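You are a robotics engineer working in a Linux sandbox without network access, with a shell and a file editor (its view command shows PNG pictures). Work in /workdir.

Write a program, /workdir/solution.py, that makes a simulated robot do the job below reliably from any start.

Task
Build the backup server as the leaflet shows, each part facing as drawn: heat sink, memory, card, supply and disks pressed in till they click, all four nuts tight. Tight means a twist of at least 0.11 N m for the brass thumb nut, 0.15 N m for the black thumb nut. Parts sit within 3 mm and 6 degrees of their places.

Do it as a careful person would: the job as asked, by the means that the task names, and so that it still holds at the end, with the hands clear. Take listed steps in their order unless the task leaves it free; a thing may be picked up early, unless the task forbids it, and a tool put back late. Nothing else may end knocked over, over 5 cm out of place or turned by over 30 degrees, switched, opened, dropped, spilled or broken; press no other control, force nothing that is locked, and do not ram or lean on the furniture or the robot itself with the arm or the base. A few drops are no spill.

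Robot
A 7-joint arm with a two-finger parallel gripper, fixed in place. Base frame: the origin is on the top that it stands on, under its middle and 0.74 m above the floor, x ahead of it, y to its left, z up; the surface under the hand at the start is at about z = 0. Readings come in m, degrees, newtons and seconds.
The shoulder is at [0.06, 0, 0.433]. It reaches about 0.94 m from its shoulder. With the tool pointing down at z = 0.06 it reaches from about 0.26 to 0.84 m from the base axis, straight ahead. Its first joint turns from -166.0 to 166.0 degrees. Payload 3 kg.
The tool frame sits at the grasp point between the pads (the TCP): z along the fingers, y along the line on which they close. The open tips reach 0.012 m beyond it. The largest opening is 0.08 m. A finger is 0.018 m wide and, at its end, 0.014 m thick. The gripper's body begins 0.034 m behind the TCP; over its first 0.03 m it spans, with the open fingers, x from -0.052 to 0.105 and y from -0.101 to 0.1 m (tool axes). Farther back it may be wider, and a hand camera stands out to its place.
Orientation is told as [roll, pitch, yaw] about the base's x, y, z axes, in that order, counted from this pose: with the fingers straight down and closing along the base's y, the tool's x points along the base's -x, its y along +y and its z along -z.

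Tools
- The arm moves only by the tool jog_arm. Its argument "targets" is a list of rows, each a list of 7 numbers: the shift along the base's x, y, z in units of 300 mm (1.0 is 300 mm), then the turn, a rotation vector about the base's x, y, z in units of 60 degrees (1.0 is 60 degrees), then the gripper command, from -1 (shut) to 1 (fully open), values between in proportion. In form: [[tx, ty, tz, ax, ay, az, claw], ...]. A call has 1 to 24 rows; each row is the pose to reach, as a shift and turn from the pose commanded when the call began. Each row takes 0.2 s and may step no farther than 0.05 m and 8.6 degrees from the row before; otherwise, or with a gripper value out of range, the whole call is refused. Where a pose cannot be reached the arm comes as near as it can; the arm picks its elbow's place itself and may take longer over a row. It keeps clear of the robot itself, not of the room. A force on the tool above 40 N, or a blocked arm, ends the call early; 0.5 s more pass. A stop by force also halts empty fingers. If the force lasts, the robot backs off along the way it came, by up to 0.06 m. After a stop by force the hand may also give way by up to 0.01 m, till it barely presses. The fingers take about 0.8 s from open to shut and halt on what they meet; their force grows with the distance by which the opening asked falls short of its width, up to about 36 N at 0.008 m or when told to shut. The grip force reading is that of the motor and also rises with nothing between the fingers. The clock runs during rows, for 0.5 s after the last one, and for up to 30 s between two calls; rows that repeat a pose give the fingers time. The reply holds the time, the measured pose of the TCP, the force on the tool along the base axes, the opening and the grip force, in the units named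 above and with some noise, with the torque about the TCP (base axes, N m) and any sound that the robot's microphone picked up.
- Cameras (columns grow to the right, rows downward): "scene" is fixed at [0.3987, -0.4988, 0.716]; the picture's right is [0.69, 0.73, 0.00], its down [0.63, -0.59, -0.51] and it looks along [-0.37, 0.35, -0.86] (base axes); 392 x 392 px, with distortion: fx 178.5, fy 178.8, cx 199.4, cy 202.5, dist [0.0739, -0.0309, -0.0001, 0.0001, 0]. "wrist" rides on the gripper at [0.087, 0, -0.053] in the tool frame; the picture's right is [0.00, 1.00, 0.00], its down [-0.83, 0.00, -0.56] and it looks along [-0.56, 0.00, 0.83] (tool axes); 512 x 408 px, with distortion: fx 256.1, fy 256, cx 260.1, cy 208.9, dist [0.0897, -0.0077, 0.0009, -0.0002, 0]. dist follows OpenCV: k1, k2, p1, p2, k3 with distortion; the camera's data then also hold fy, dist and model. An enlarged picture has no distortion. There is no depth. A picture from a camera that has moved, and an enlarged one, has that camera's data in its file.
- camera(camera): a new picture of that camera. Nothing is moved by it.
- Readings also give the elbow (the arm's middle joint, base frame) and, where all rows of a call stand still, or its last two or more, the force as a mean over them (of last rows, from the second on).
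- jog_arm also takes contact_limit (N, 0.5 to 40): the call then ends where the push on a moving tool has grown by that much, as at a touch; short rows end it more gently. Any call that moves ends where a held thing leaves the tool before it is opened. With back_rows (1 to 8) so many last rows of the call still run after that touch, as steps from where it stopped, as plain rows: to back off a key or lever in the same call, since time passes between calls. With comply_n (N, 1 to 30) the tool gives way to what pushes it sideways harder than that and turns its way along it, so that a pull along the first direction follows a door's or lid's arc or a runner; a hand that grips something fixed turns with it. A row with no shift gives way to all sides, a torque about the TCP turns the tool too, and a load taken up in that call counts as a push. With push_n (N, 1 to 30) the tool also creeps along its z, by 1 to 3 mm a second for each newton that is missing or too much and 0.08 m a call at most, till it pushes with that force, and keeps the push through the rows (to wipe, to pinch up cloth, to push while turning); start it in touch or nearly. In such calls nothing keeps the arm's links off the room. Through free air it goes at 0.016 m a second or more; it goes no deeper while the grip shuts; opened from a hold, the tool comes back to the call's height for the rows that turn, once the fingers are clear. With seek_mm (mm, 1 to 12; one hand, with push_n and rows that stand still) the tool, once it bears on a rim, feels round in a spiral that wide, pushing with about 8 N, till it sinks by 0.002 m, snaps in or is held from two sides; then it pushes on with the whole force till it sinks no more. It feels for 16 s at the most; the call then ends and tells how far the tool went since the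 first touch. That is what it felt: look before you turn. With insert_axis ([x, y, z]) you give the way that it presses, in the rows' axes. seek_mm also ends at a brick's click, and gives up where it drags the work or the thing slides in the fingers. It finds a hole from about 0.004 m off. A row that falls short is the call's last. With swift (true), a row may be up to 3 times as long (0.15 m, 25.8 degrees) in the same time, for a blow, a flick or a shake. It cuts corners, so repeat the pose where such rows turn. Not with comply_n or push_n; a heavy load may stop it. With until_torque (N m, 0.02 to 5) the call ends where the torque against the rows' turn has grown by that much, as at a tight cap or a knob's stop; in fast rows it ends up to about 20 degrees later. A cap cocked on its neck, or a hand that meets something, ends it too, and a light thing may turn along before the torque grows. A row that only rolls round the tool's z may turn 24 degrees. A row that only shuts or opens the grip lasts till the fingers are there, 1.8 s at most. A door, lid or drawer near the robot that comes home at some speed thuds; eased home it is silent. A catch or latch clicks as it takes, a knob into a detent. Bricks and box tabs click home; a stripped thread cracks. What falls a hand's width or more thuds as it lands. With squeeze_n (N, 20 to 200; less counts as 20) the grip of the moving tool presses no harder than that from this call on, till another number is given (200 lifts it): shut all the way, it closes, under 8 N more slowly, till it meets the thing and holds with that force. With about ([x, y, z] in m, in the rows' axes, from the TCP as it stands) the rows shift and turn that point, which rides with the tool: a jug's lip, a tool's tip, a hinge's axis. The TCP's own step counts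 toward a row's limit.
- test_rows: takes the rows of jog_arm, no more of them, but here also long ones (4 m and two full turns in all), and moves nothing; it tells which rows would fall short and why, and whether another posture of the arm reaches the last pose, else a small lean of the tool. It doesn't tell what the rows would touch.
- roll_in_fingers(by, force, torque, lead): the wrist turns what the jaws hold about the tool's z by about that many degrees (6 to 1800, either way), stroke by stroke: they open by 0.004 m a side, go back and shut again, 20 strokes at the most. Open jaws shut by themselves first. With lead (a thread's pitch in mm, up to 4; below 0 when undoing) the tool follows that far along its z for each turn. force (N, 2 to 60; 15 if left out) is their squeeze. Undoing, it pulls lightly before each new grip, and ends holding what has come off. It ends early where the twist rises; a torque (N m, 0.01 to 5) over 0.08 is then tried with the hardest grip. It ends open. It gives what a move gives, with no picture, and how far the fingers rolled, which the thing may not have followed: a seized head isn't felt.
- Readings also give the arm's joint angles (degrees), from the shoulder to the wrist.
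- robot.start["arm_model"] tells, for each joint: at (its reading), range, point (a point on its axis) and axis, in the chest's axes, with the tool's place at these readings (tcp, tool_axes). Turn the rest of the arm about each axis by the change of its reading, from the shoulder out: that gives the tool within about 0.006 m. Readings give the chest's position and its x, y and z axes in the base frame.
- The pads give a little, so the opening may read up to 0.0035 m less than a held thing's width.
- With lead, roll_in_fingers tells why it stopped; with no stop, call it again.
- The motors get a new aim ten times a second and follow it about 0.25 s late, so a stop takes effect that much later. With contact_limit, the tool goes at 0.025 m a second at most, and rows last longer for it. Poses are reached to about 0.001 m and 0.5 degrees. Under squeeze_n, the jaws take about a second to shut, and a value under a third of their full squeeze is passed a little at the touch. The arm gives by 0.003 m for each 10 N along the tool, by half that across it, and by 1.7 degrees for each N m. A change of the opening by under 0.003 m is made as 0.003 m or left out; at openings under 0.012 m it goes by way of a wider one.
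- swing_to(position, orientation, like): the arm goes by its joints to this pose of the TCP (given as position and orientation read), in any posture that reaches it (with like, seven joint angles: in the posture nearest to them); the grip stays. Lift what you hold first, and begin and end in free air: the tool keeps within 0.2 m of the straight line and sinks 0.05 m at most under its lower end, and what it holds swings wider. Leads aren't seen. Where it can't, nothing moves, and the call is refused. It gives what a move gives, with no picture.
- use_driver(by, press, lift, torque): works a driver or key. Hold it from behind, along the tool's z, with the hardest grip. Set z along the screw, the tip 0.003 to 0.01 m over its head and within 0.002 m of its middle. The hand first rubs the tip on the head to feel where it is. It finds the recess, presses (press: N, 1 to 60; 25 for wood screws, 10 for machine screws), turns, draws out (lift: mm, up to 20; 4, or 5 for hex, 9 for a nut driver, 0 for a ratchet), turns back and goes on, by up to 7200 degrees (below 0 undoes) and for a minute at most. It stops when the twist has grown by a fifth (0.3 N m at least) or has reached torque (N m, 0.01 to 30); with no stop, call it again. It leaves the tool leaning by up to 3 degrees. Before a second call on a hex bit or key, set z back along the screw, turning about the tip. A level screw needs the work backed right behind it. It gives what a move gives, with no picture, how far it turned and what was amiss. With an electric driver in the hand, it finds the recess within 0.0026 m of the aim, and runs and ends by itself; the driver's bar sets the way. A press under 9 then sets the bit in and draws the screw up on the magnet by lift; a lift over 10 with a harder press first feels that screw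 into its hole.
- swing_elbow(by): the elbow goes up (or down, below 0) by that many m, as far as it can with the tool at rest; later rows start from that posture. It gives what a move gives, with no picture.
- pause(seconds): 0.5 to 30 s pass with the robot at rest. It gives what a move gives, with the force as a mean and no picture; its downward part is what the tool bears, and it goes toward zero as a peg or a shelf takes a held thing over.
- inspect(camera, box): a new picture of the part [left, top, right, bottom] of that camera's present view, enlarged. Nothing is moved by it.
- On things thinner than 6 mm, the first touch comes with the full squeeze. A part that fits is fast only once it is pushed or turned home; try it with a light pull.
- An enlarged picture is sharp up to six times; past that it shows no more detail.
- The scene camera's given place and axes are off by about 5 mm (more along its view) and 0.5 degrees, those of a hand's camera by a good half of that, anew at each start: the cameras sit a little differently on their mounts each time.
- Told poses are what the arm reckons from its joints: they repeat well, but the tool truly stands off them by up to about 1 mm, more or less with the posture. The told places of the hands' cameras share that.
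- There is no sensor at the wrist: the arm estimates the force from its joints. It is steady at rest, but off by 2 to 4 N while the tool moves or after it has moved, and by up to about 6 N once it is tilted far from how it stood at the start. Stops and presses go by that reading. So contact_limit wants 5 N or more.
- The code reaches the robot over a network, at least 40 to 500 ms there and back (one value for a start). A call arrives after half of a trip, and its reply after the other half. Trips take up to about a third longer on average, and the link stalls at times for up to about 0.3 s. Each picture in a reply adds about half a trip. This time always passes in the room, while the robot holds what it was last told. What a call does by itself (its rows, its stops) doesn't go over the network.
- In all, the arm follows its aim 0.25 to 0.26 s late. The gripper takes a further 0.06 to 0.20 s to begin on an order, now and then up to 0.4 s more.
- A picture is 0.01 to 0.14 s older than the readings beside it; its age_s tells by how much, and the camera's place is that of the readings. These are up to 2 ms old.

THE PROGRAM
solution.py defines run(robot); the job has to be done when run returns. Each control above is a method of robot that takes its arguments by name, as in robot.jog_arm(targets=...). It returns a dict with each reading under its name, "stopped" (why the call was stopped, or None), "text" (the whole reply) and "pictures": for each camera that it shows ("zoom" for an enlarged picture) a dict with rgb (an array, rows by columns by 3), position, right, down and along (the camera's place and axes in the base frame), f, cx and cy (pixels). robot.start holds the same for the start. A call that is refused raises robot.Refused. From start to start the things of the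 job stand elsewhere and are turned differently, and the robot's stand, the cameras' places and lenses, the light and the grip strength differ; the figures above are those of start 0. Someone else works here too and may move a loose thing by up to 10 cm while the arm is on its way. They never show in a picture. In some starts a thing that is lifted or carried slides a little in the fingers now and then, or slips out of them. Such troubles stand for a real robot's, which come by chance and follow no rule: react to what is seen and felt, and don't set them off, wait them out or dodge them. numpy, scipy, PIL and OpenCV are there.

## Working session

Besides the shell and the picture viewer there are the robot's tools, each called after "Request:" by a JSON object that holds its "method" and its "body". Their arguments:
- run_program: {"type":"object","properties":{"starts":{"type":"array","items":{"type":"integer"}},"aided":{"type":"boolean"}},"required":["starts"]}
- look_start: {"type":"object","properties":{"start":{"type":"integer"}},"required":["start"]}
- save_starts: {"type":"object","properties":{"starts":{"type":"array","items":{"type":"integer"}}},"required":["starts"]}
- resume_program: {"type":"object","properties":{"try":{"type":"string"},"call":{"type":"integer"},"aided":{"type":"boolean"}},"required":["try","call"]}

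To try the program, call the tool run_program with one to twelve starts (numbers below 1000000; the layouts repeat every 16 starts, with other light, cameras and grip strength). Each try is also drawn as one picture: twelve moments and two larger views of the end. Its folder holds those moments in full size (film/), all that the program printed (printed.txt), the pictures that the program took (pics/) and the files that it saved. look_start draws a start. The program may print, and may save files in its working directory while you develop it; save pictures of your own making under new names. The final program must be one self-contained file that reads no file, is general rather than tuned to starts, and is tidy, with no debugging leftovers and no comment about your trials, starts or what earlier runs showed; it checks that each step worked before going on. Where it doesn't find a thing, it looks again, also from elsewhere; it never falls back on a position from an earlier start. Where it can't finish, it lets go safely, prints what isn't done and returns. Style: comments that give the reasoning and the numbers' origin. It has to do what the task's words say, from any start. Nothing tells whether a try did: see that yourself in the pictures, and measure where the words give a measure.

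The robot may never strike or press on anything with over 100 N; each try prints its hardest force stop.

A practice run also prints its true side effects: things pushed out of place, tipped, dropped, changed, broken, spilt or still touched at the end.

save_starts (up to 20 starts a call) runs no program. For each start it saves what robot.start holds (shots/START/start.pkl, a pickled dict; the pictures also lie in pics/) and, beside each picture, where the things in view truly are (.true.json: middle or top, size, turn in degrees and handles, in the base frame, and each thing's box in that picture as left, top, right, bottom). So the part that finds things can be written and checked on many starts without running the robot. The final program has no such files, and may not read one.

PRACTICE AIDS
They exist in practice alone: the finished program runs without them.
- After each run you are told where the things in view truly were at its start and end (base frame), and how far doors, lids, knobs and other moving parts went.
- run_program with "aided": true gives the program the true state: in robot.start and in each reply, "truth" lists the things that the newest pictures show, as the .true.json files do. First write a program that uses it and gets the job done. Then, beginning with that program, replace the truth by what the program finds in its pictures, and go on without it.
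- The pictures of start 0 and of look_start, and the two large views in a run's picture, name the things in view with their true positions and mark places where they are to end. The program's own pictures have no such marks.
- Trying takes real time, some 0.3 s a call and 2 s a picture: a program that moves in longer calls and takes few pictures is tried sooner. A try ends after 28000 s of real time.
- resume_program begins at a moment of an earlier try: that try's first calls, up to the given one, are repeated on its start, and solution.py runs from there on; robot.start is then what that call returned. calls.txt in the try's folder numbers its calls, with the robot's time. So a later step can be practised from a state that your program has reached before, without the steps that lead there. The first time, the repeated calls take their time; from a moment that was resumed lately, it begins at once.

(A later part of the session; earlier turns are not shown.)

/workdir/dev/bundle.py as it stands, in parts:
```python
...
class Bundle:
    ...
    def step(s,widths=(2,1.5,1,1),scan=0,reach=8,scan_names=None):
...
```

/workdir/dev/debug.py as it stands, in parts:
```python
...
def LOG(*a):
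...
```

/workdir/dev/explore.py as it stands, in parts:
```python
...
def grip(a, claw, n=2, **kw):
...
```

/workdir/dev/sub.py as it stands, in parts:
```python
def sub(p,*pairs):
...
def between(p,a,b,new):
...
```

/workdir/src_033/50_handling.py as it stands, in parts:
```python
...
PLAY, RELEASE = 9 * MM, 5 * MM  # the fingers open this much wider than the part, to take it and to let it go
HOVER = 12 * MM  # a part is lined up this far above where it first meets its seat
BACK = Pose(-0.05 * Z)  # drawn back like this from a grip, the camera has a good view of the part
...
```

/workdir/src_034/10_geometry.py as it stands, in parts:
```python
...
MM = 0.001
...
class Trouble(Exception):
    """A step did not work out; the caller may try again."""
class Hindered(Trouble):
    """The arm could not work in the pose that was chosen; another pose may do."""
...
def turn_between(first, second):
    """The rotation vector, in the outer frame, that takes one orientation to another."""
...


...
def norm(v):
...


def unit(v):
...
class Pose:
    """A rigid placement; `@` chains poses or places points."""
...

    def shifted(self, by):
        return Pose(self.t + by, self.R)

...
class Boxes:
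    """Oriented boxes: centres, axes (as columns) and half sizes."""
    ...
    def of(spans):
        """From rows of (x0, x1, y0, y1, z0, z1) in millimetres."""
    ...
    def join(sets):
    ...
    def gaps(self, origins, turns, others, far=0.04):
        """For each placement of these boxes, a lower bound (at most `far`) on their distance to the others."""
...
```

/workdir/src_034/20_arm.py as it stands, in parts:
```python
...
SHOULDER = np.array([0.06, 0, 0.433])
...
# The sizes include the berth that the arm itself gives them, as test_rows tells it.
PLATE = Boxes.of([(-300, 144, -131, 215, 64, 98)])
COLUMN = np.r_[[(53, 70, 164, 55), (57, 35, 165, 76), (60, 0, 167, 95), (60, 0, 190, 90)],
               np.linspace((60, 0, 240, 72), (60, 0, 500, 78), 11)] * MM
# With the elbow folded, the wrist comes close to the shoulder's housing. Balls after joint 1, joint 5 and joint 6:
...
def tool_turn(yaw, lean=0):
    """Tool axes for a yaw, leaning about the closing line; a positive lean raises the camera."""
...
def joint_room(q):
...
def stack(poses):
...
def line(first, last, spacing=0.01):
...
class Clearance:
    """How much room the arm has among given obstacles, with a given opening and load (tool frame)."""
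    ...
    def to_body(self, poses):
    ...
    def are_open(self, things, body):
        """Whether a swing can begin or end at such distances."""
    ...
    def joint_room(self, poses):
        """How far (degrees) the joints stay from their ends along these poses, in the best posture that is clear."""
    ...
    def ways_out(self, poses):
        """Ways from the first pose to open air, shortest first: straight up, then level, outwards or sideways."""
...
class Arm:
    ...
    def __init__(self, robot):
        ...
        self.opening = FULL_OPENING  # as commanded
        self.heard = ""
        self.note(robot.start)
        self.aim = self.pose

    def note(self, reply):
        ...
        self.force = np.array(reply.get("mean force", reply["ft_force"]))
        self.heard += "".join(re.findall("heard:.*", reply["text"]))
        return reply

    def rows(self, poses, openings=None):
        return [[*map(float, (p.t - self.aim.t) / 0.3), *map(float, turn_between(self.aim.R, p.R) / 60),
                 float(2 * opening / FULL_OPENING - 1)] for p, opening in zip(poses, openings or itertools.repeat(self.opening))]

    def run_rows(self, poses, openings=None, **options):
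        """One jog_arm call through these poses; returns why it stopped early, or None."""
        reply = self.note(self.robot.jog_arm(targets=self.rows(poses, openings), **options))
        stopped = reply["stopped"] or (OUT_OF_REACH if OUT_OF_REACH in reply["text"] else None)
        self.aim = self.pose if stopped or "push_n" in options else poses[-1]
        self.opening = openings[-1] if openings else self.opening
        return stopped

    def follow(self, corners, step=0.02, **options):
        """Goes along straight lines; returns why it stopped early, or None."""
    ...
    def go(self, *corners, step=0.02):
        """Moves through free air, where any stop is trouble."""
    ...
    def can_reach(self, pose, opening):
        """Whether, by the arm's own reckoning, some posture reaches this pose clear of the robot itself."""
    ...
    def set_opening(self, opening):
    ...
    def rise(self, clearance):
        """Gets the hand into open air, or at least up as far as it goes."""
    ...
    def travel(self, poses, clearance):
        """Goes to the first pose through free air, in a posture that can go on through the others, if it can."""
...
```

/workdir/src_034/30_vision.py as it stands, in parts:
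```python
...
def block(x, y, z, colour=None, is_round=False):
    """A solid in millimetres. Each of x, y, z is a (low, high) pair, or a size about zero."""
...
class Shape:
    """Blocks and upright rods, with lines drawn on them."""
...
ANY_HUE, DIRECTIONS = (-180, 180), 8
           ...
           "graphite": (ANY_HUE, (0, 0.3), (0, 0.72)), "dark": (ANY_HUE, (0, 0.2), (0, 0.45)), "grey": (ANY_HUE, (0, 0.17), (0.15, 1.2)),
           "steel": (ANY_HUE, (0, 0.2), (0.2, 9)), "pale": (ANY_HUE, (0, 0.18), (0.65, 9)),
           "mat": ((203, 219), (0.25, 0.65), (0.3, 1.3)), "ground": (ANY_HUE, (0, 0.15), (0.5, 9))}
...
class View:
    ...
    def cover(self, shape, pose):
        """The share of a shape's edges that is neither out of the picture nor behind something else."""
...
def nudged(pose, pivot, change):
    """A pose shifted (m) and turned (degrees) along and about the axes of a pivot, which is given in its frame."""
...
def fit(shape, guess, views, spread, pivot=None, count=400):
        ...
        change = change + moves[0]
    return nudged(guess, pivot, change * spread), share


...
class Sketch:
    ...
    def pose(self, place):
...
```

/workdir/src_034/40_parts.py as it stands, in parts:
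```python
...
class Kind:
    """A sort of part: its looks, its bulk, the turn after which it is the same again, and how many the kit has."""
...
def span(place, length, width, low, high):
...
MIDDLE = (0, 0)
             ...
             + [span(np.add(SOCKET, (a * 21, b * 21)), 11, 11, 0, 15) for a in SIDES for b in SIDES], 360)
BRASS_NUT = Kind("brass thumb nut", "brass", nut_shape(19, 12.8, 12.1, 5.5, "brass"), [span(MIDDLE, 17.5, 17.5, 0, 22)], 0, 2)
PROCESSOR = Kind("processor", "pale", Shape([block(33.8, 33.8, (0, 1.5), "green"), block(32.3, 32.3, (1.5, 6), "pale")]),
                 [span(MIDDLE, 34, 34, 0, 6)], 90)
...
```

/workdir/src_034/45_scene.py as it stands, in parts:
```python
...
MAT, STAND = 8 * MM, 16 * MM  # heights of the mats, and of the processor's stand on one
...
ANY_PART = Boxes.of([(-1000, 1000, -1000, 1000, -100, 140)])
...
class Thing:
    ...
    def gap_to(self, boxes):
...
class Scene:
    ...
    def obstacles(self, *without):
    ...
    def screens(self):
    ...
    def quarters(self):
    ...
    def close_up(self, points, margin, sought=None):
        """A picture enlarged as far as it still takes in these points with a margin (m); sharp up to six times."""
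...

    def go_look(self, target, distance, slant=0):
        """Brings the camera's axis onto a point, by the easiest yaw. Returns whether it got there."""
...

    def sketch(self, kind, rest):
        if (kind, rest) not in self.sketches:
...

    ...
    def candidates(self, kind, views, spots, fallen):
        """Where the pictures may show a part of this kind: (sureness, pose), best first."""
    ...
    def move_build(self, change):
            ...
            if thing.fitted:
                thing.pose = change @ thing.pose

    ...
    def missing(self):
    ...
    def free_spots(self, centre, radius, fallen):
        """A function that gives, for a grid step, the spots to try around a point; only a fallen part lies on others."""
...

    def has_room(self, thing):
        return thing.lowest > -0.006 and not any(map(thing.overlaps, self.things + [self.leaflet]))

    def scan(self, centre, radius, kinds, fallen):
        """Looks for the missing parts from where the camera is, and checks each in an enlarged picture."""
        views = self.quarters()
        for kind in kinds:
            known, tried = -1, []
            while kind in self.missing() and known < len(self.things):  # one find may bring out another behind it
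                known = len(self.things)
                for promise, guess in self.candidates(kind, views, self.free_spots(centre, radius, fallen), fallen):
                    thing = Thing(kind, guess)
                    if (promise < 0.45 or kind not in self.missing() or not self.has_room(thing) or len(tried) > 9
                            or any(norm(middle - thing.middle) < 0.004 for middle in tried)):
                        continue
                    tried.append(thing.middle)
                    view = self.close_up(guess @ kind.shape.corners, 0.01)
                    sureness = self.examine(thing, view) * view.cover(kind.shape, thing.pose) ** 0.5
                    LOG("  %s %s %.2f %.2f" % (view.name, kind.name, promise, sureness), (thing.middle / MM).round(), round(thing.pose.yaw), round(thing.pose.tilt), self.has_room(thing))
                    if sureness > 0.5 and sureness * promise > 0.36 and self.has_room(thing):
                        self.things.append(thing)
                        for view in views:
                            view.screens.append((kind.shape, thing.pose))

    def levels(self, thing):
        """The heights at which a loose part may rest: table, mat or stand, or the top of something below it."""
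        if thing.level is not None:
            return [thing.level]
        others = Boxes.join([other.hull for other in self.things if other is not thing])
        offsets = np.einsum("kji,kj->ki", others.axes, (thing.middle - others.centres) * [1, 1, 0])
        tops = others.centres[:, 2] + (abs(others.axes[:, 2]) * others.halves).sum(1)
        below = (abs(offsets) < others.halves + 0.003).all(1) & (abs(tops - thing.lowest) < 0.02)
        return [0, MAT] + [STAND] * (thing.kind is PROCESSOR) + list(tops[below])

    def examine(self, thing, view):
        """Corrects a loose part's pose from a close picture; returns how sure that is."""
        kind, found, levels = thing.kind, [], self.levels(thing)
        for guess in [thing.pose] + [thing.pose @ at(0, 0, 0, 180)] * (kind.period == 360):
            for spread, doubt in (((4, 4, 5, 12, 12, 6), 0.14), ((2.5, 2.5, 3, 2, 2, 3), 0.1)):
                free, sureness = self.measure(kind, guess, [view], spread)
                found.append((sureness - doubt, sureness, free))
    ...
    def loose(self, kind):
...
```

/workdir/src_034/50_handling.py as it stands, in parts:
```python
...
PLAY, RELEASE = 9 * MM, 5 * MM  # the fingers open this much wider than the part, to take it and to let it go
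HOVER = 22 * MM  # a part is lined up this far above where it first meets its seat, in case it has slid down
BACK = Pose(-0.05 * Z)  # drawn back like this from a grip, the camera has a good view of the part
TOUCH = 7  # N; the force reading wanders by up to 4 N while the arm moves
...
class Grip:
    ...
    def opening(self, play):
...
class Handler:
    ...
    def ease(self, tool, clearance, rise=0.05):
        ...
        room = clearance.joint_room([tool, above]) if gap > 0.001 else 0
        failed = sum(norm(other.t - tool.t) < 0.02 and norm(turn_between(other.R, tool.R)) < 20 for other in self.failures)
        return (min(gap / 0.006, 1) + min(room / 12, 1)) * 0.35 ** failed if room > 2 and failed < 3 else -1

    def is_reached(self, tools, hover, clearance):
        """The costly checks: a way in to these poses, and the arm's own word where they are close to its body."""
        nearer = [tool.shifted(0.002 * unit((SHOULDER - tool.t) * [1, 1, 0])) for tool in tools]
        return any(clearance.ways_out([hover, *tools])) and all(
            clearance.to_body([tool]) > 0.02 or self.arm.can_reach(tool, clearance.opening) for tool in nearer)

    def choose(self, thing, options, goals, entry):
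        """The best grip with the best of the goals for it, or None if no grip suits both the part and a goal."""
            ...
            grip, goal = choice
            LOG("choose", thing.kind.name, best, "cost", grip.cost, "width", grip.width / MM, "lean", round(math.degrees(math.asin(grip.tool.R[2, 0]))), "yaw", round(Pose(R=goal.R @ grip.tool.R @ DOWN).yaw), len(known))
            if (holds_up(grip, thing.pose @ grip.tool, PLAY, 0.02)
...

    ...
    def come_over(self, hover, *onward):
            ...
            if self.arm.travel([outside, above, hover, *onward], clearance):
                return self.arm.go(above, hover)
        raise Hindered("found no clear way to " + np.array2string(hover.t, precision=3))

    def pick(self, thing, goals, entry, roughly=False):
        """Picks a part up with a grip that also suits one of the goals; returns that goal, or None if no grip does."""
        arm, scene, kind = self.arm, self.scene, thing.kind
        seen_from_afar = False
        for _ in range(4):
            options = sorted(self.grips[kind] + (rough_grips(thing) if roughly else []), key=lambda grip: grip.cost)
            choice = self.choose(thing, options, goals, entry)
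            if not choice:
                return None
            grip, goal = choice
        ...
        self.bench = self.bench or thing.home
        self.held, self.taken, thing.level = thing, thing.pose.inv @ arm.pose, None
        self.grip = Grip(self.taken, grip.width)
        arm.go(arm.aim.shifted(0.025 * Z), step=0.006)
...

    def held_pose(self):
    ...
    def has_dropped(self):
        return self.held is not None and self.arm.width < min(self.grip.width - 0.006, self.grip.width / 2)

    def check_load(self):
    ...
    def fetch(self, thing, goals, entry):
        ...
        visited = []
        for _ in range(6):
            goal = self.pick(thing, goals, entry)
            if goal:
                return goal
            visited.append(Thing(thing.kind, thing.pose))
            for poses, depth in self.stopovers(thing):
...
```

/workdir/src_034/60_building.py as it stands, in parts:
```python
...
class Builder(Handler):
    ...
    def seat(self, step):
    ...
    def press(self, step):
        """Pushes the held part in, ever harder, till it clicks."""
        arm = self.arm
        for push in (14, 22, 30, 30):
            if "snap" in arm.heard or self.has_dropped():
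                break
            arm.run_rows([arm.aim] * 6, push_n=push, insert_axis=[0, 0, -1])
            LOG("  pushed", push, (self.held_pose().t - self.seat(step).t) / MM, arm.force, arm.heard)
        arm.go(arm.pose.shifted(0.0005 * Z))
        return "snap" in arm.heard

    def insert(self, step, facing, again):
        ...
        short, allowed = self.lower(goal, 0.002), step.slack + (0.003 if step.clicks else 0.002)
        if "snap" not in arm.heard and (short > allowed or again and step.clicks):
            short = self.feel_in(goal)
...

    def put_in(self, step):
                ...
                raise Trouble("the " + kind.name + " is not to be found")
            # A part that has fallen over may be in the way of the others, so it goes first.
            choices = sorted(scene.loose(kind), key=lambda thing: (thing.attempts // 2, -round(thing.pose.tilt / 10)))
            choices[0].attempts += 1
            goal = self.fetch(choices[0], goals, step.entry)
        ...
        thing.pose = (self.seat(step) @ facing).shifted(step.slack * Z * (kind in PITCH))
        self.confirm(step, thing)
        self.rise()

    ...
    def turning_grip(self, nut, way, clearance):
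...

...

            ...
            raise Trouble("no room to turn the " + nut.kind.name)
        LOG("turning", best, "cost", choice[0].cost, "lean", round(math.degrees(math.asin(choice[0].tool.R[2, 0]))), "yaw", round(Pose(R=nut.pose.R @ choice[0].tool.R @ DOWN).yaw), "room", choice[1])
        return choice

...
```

View /tmp/m.png

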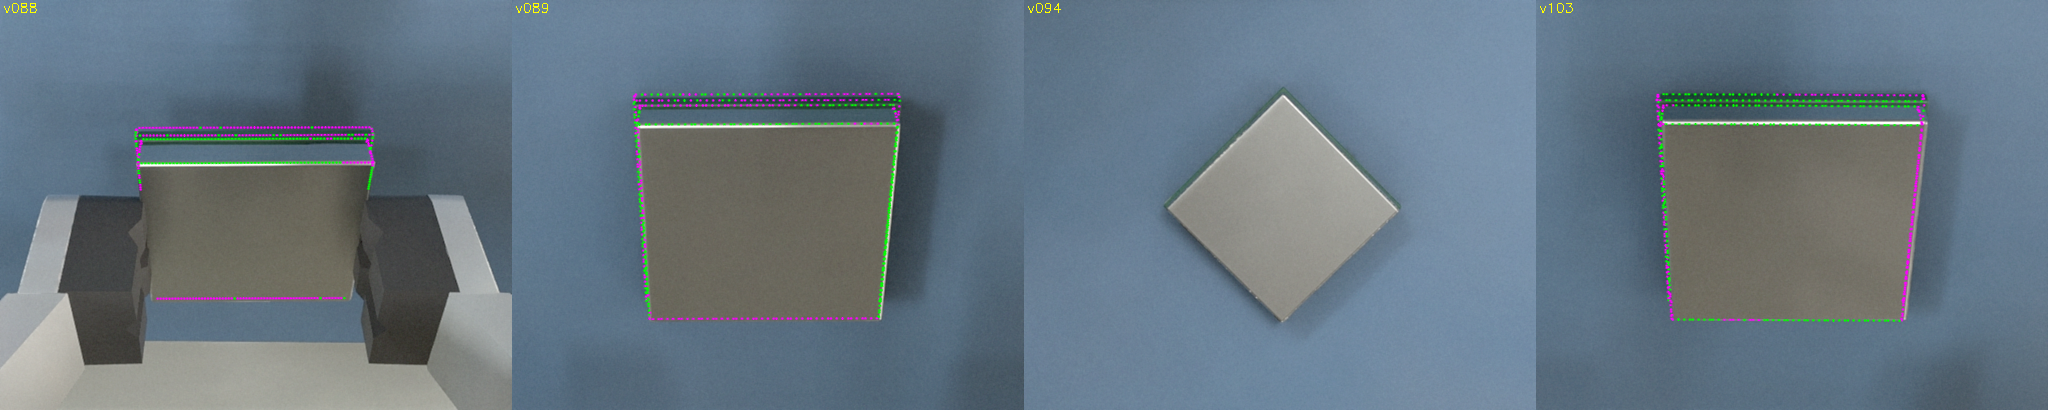

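```bash
cd /workdir && export OPENBLAS_NUM_THREADS=1 && cat dev/sub.py | head -20 && python3 - <<'E'
exec(open('dev/sub.py').read())
sub('src/10_geometry.py',
('''    def shifted(self, by):
''','''    def squared(self):
        """The same pose rid of rounding errors, which otherwise grow with each correction."""
        return Pose(self.t, Rotation.from_matrix(self.R).as_matrix())

    def shifted(self, by):
'''))
sub('src/30_vision.py',
('''    return nudged(guess, pivot, change * spread), share
''','''    return nudged(guess, pivot, change * spread).squared(), share
'''),
('''"pale": (ANY_HUE, (0, 0.18), (0.65, 9)),''','''"pale": (ANY_HUE, (0, 0.18), (0.65, 9)), "tin": (ANY_HUE, (0, 0.24), (0.4, 9)),'''))
sub('src/20_arm.py',
('PLATE = Boxes.of([(-300, 144, -131, 215, 64, 98)])','PLATE = Boxes.of([(-300, 145, -130, 215, 64, 101)])'),
('''[(53, 70, 164, 55), (57, 35, 165, 76), (60, 0, 167, 95), (60, 0, 190, 90)],
               np.linspace((60, 0, 240, 72), (60, 0, 500, 78), 11)]''','''[(45, 62, 163, 46), (66, 27, 166, 72), (71, 6, 165, 87), (66, 19, 127, 72), (66, 8, 185, 81)],
               np.linspace((60, 0, 240, 68), (60, 0, 500, 78), 11)]'''),
('''        self.heard = ""
        self.note(robot.start)''','''        self.heard = ""
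        self.has_lost_load = False
        self.note(robot.start)'''),
('''        self.heard += "".join(re.findall("heard:.*", reply["text"]))
        return reply
''','''        self.heard += "".join(re.findall("heard:.*", reply["text"]))
        if "left the tool" in (reply.get("stopped") or ""):
            self.aim, self.has_lost_load = self.pose, True
            raise Trouble("the part slipped out of the fingers")
        return reply

    @property
    def has_clicked(self):
        """A catch takes with a snap and comes undone with a pop."""
        return self.heard.rfind("snap") > self.heard.rfind("pop")
'''),
('''        reply = self.note(self.robot.jog_arm(targets=self.rows(poses, openings), **options))
''','''        reply = self.robot.jog_arm(targets=self.rows(poses, openings), **options)
        self.opening = openings[-1] if openings else self.opening
        self.note(reply)
'''),
('''        self.opening = openings[-1] if openings else self.opening
        return stopped
''','''        return stopped
'''))
sub('src/40_parts.py',
('[span(MIDDLE, 17.5, 17.5, 0, 22)], 0, 2)','[span(MIDDLE, 17.5, 17.5, 12, 22), span(MIDDLE, 12.8, 12.8, 0, 12)], 0, 2)'),
('PROCESSOR = Kind("processor", "pale", Shape([block(33.8, 33.8, (0, 1.5), "green"), block(32.3, 32.3, (1.5, 6), "pale")]),','PROCESSOR = Kind("processor", "tin", Shape([block(33.8, 33.8, (0, 1.5), "green"), block(32.3, 32.3, (1.5, 6), "tin")]),'))
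between('src/45_scene.py','    def go_look(','    def sketch(','''    def go_look(self, target, distance, slant=0, unlike=None):
        """Brings the camera's axis onto a point, by the easiest yaw, and no nearer than is safe. Returns whether it
        got there. The way of looking differs by 22 degrees or more from `unlike`, if that is given."""
        clearance = Clearance(Boxes.join([self.obstacles(), ANY_PART]), self.arm.opening)
        ahead = math.degrees(math.atan2(target[1], target[0]))
        tilt = math.degrees(math.acos(self.camera.R[2, 2]))
        for turn in (0, 35, -35, 70, -70, 110, -110, 180):
            R = tool_turn(ahead + turn, tilt - slant)
            if unlike is not None and R @ self.camera.R[:, 2] @ unit(unlike) > math.cos(math.radians(22)):
                continue
            poses = [Pose(target - R @ (self.camera @ (d * Z)), R) for d in distance + np.arange(0, 0.13, 0.02)]
            poses = list(itertools.compress(poses, clearance.are_open(*clearance.gaps(*stack(poses)))))[:1]
            if poses and clearance.joint_room(poses) > 4 and self.arm.travel(poses, clearance):
                return True
        return False

''')
sub('src/45_scene.py',
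('thing.pose = change @ thing.pose','thing.pose = (change @ thing.pose).squared()'))
between('src/45_scene.py','    def has_room(','    def levels(','''    def has_room(self, thing):
        """Whether a part can lie like this: neither inside something else nor in mid-air."""
        others = [other for other in self.things + [self.leaflet] if other is not thing]
        borne = thing.lowest < STAND + 0.006 or any(thing.gap_to(other.hull) < 0.008 for other in others)
        return borne and thing.lowest > -0.006 and not any(map(thing.overlaps, others))

    def check(self, thing):
        """How sure an enlarged picture makes it that a part lies about there."""
        view = self.close_up(thing.pose @ thing.kind.shape.corners, 0.01)
        sureness = self.examine(thing, view) * view.cover(thing.kind.shape, thing.pose) ** 0.5
        LOG("  %s %s %.2f" % (view.name, thing.kind.name, sureness), (thing.middle / MM).round(), round(thing.pose.yaw), round(thing.pose.tilt), self.has_room(thing))
        return sureness * self.has_room(thing)

    def scan(self, centre, radius, kinds, fallen):
        """Looks for the missing parts from where the camera is, and checks each in an enlarged picture."""
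        views, hunches = self.quarters(), []
        for kind in kinds:
            known, tried = -1, []
            while kind in self.missing() and known < len(self.things):  # one find may bring out another behind it
                known = len(self.things)
                for promise, guess in self.candidates(kind, views, self.free_spots(centre, radius, fallen), fallen):
                    thing = Thing(kind, guess)
                    if (promise < 0.45 or kind not in self.missing() or not self.has_room(thing) or len(tried) > 9
                            or any(norm(middle - thing.middle) < 0.004 for middle in tried)):
                        continue
                    tried.append(thing.middle)
                    sureness = self.check(thing)
                    if fallen and sureness > 0.38:
                        hunches.append((sureness * promise, thing))
                    elif sureness > 0.5 and sureness * promise > 0.36:
                        self.things.append(thing)
                        for view in views:
                            view.screens.append((kind.shape, thing.pose))
        # In any rest and at any height, a pocket or a wall can pass for a part, but not from two sides.
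        for _, thing in sorted(hunches, key=lambda hunch: -hunch[0])[:4]:
            sight = thing.middle - views[0].camera.t
            if thing.kind in self.missing() and self.has_room(thing) and any(
                    self.go_look(thing.middle, 0.25, slant, sight) and self.check(thing) > 0.5 for slant in (30, 12)):
                self.things.append(thing)

''')
sub('src/50_handling.py',
('HOVER = 22 * MM  # a part is lined up this far above where it first meets its seat, in case it has slid down','HOVER = 12 * MM  # a part is lined up this far above where it first meets its seat'),
('''        failed = sum(norm(other.t - tool.t) < 0.02 and norm(turn_between(other.R, tool.R)) < 20 for other in self.failures)
        return (min(gap / 0.006, 1) + min(room / 12, 1)) * 0.35 ** failed if room > 2 and failed < 3 else -1
''','''        failed = sum(math.exp(-(norm(turn_between(other.R, tool.R)) / 12) ** 2)
                     for other in self.failures if norm(other.t - tool.t) < 0.02)
        return (min(gap / 0.006, 1) + min(room / 12, 1)) * 0.35 ** failed if room > 2 else -1
'''),
('''    def is_reached(self, tools, hover, clearance):
        """The costly checks: a way in to these poses, and the arm's own word where they are close to its body."""
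        nearer = [tool.shifted(0.002 * unit((SHOULDER - tool.t) * [1, 1, 0])) for tool in tools]
        return any(clearance.ways_out([hover, *tools])) and all(
            clearance.to_body([tool]) > 0.02 or self.arm.can_reach(tool, clearance.opening) for tool in nearer)
''','''    def is_reached(self, tools, hover, clearance):
        """The costly checks: a way in to these poses, and the arm's own word where they are close to its body."""
        way = next(clearance.ways_out([hover, *tools]), None)
        nearer = [tool.shifted(0.002 * unit((SHOULDER - tool.t) * [1, 1, 0])) for tool in tools]
        return way is not None and all(clearance.to_body([tool]) > 0.015 or self.arm.can_reach(tool, clearance.opening)
                                       for tool in nearer + line(hover, way[0], 0.03))
'''),
('''round(math.degrees(math.asin(grip.tool.R[2, 0])))''','''round(math.degrees(math.asin(0.999999 * grip.tool.R[2, 0])))'''),
('''                return self.arm.go(above, hover)
        raise Hindered("found no clear way to " + np.array2string(hover.t, precision=3))
''','''                break
        else:
            raise Hindered("found no clear way to " + np.array2string(hover.t, precision=3))
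        if not self.held:
            self.arm.go(above, hover)
            return
        self.arm.go(above)
        # The part may have slid down in the fingers on its way, and then it touches early.
        if self.arm.follow([hover], step=0.005, contact_limit=TOUCH):
            self.arm.go(self.arm.aim.shifted(min(HOVER, above.t[2] - self.arm.aim.t[2]) * Z))
'''),
('''        self.held, self.taken, thing.level = thing, thing.pose.inv @ arm.pose, None
''','''        self.held, self.taken, thing.level, arm.has_lost_load = thing, thing.pose.inv @ arm.pose, None, False
'''),
('''        return self.held is not None and self.arm.width < min(self.grip.width - 0.006, self.grip.width / 2)
''','''        return self.held is not None and (self.arm.has_lost_load
                                          or self.arm.width < min(self.grip.width - 0.006, self.grip.width / 2))
'''),
('''        for _ in range(6):
            goal = self.pick(thing, goals, entry)
            if goal:
                return goal
''','''        for _ in range(5):
            goal = self.pick(thing, goals, entry)
            if goal:
                return goal
'''))
sub('src/60_building.py',
('''        for push in (14, 22, 30, 30):
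            if "snap" in arm.heard or self.has_dropped():
                break
            arm.run_rows([arm.aim] * 6, push_n=push, insert_axis=[0, 0, -1])
            LOG("  pushed", push, (self.held_pose().t - self.seat(step).t) / MM, arm.force, arm.heard)
        arm.go(arm.pose.shifted(0.0005 * Z))
        return "snap" in arm.heard
''','''        # Even a part that has clicked by itself gets a push, for any pull before the fingers open may undo the catch.
        for push in (12, 20, 28, 30, 30):
            arm.run_rows([arm.aim] * 6, push_n=push, insert_axis=[0, 0, -1])
            LOG("  pushed", push, (self.held_pose().t - self.seat(step).t) / MM, arm.force, arm.heard)
            self.check_load()
            if arm.has_clicked:
                arm.set_opening(self.grip.opening(RELEASE))
                if arm.has_clicked:
                    return True
                arm.set_opening(0)
        return False
'''),
('"""Pushes the held part in, ever harder, till it clicks."""','"""Pushes the held part in, ever harder, till it clicks and stays so when the fingers open."""'),
('''        if "snap" not in arm.heard and (short''','''        if not arm.has_clicked and (short'''),
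('''            # A part that has fallen over may be in the way of the others, so it goes first.
            choices = sorted(scene.loose(kind), key=lambda thing: (thing.attempts // 2, -round(thing.pose.tilt / 10)))
''','''            # A part that lies at the seat or has fallen over may be in the way of the others, so it goes first.
            choices = sorted(scene.loose(kind), key=lambda thing: (norm(thing.pose.t - goals[0].t) > 0.05,
                                                                   thing.attempts // 2, -round(thing.pose.tilt / 10)))
'''),
('''        self.confirm(step, thing)
''','''        if step.clicks and not arm.has_clicked:
            raise Trouble("the " + kind.name + " came loose again")
        self.confirm(step, thing)
'''),
('round(math.degrees(math.asin(choice[0].tool.R[2, 0])))','round(math.degrees(math.asin(0.999999 * choice[0].tool.R[2, 0])))'))
E
dev/mk.sh dev/full.py; grep -n "def release" -A8 src/50_handling.py
```

```text
def sub(p,*pairs):
    p='/workdir/'+p; s=open(p).read()
    for a,b in pairs:
        assert s.count(a)==1,(p,a,s.count(a))
        s=s.replace(a,b)
    open(p,'w').write(s)
def between(p,a,b,new):
    p='/workdir/'+p; s=open(p).read(); assert s.count(a)==1,(a,s.count(a))
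    i=s.index(a); j=s.index(b,i) if b else len(s)
    open(p,'w').write(s[:i]+new+s[j:])
built
292:    def release(self):
293-        self.held.pose = self.held_pose()
294-        self.held = None
295-        self.arm.set_opening(self.grip.opening(RELEASE))
296-        self.back_off()
297-
298-    def set_down(self, goal, entry):
299-        """Sets the held part down for a new grip; `entry` is the depth of the holder there, if any."""
300-        thing, tool = self.held, goal @ self.grip.tool
```

```bash
cd /workdir; wc -l src/*.py solution.py; ls dev runs | head -120
```

```text
   135 src/10_geometry.py
   421 src/20_arm.py
   441 src/30_vision.py
   137 src/40_parts.py
   327 src/45_scene.py
   368 src/50_handling.py
   285 src/60_building.py
    36 src/70_main.py
  2227 solution.py
  4377 total
dev:
b_board.py
b_board2.py
b_ch.py
b_ch2.py
b_ch3.py
b_parts.py
base.py
bundle.py
colstat.py
debug.py
explore.py
full.py
geo.py
kin.py
l.sh
lib.py
mk.sh
mont.py
ortho.py
p1.py
p2.py
p3.py
p_survey.py
probe.py
probe2.py
show.py
sub.py
survey_world.py
t_cal.py
t_leaf.py
t_plan.py
t_search.py
t_survey.py
tr.sh

runs:
002_start1
003_start1
004_start1
005_start1
006_start9
007_start9
008_start3
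009_start3
010_start9
011_start9
012_start9
013_start1
014_start13
014_start7
014_start8
014_start9
015_start18
015_start20
015_start24
016_start3
016_start9
017_start3
018_start3
019_start3
020_start3
021_start3
022_start3
023_start3
024_start3
025_start3
026_start3
026_start9
027_start3
027_start9
028_start9
029_start9
030_start3
031_start3
032_start3
033_start0
033_start1
033_start13
033_start2
033_start4
033_start7
033_start8
033_start9
034_start0
034_start1
034_start13
034_start2
034_start4
034_start7
034_start8
034_start9
035_start9
```

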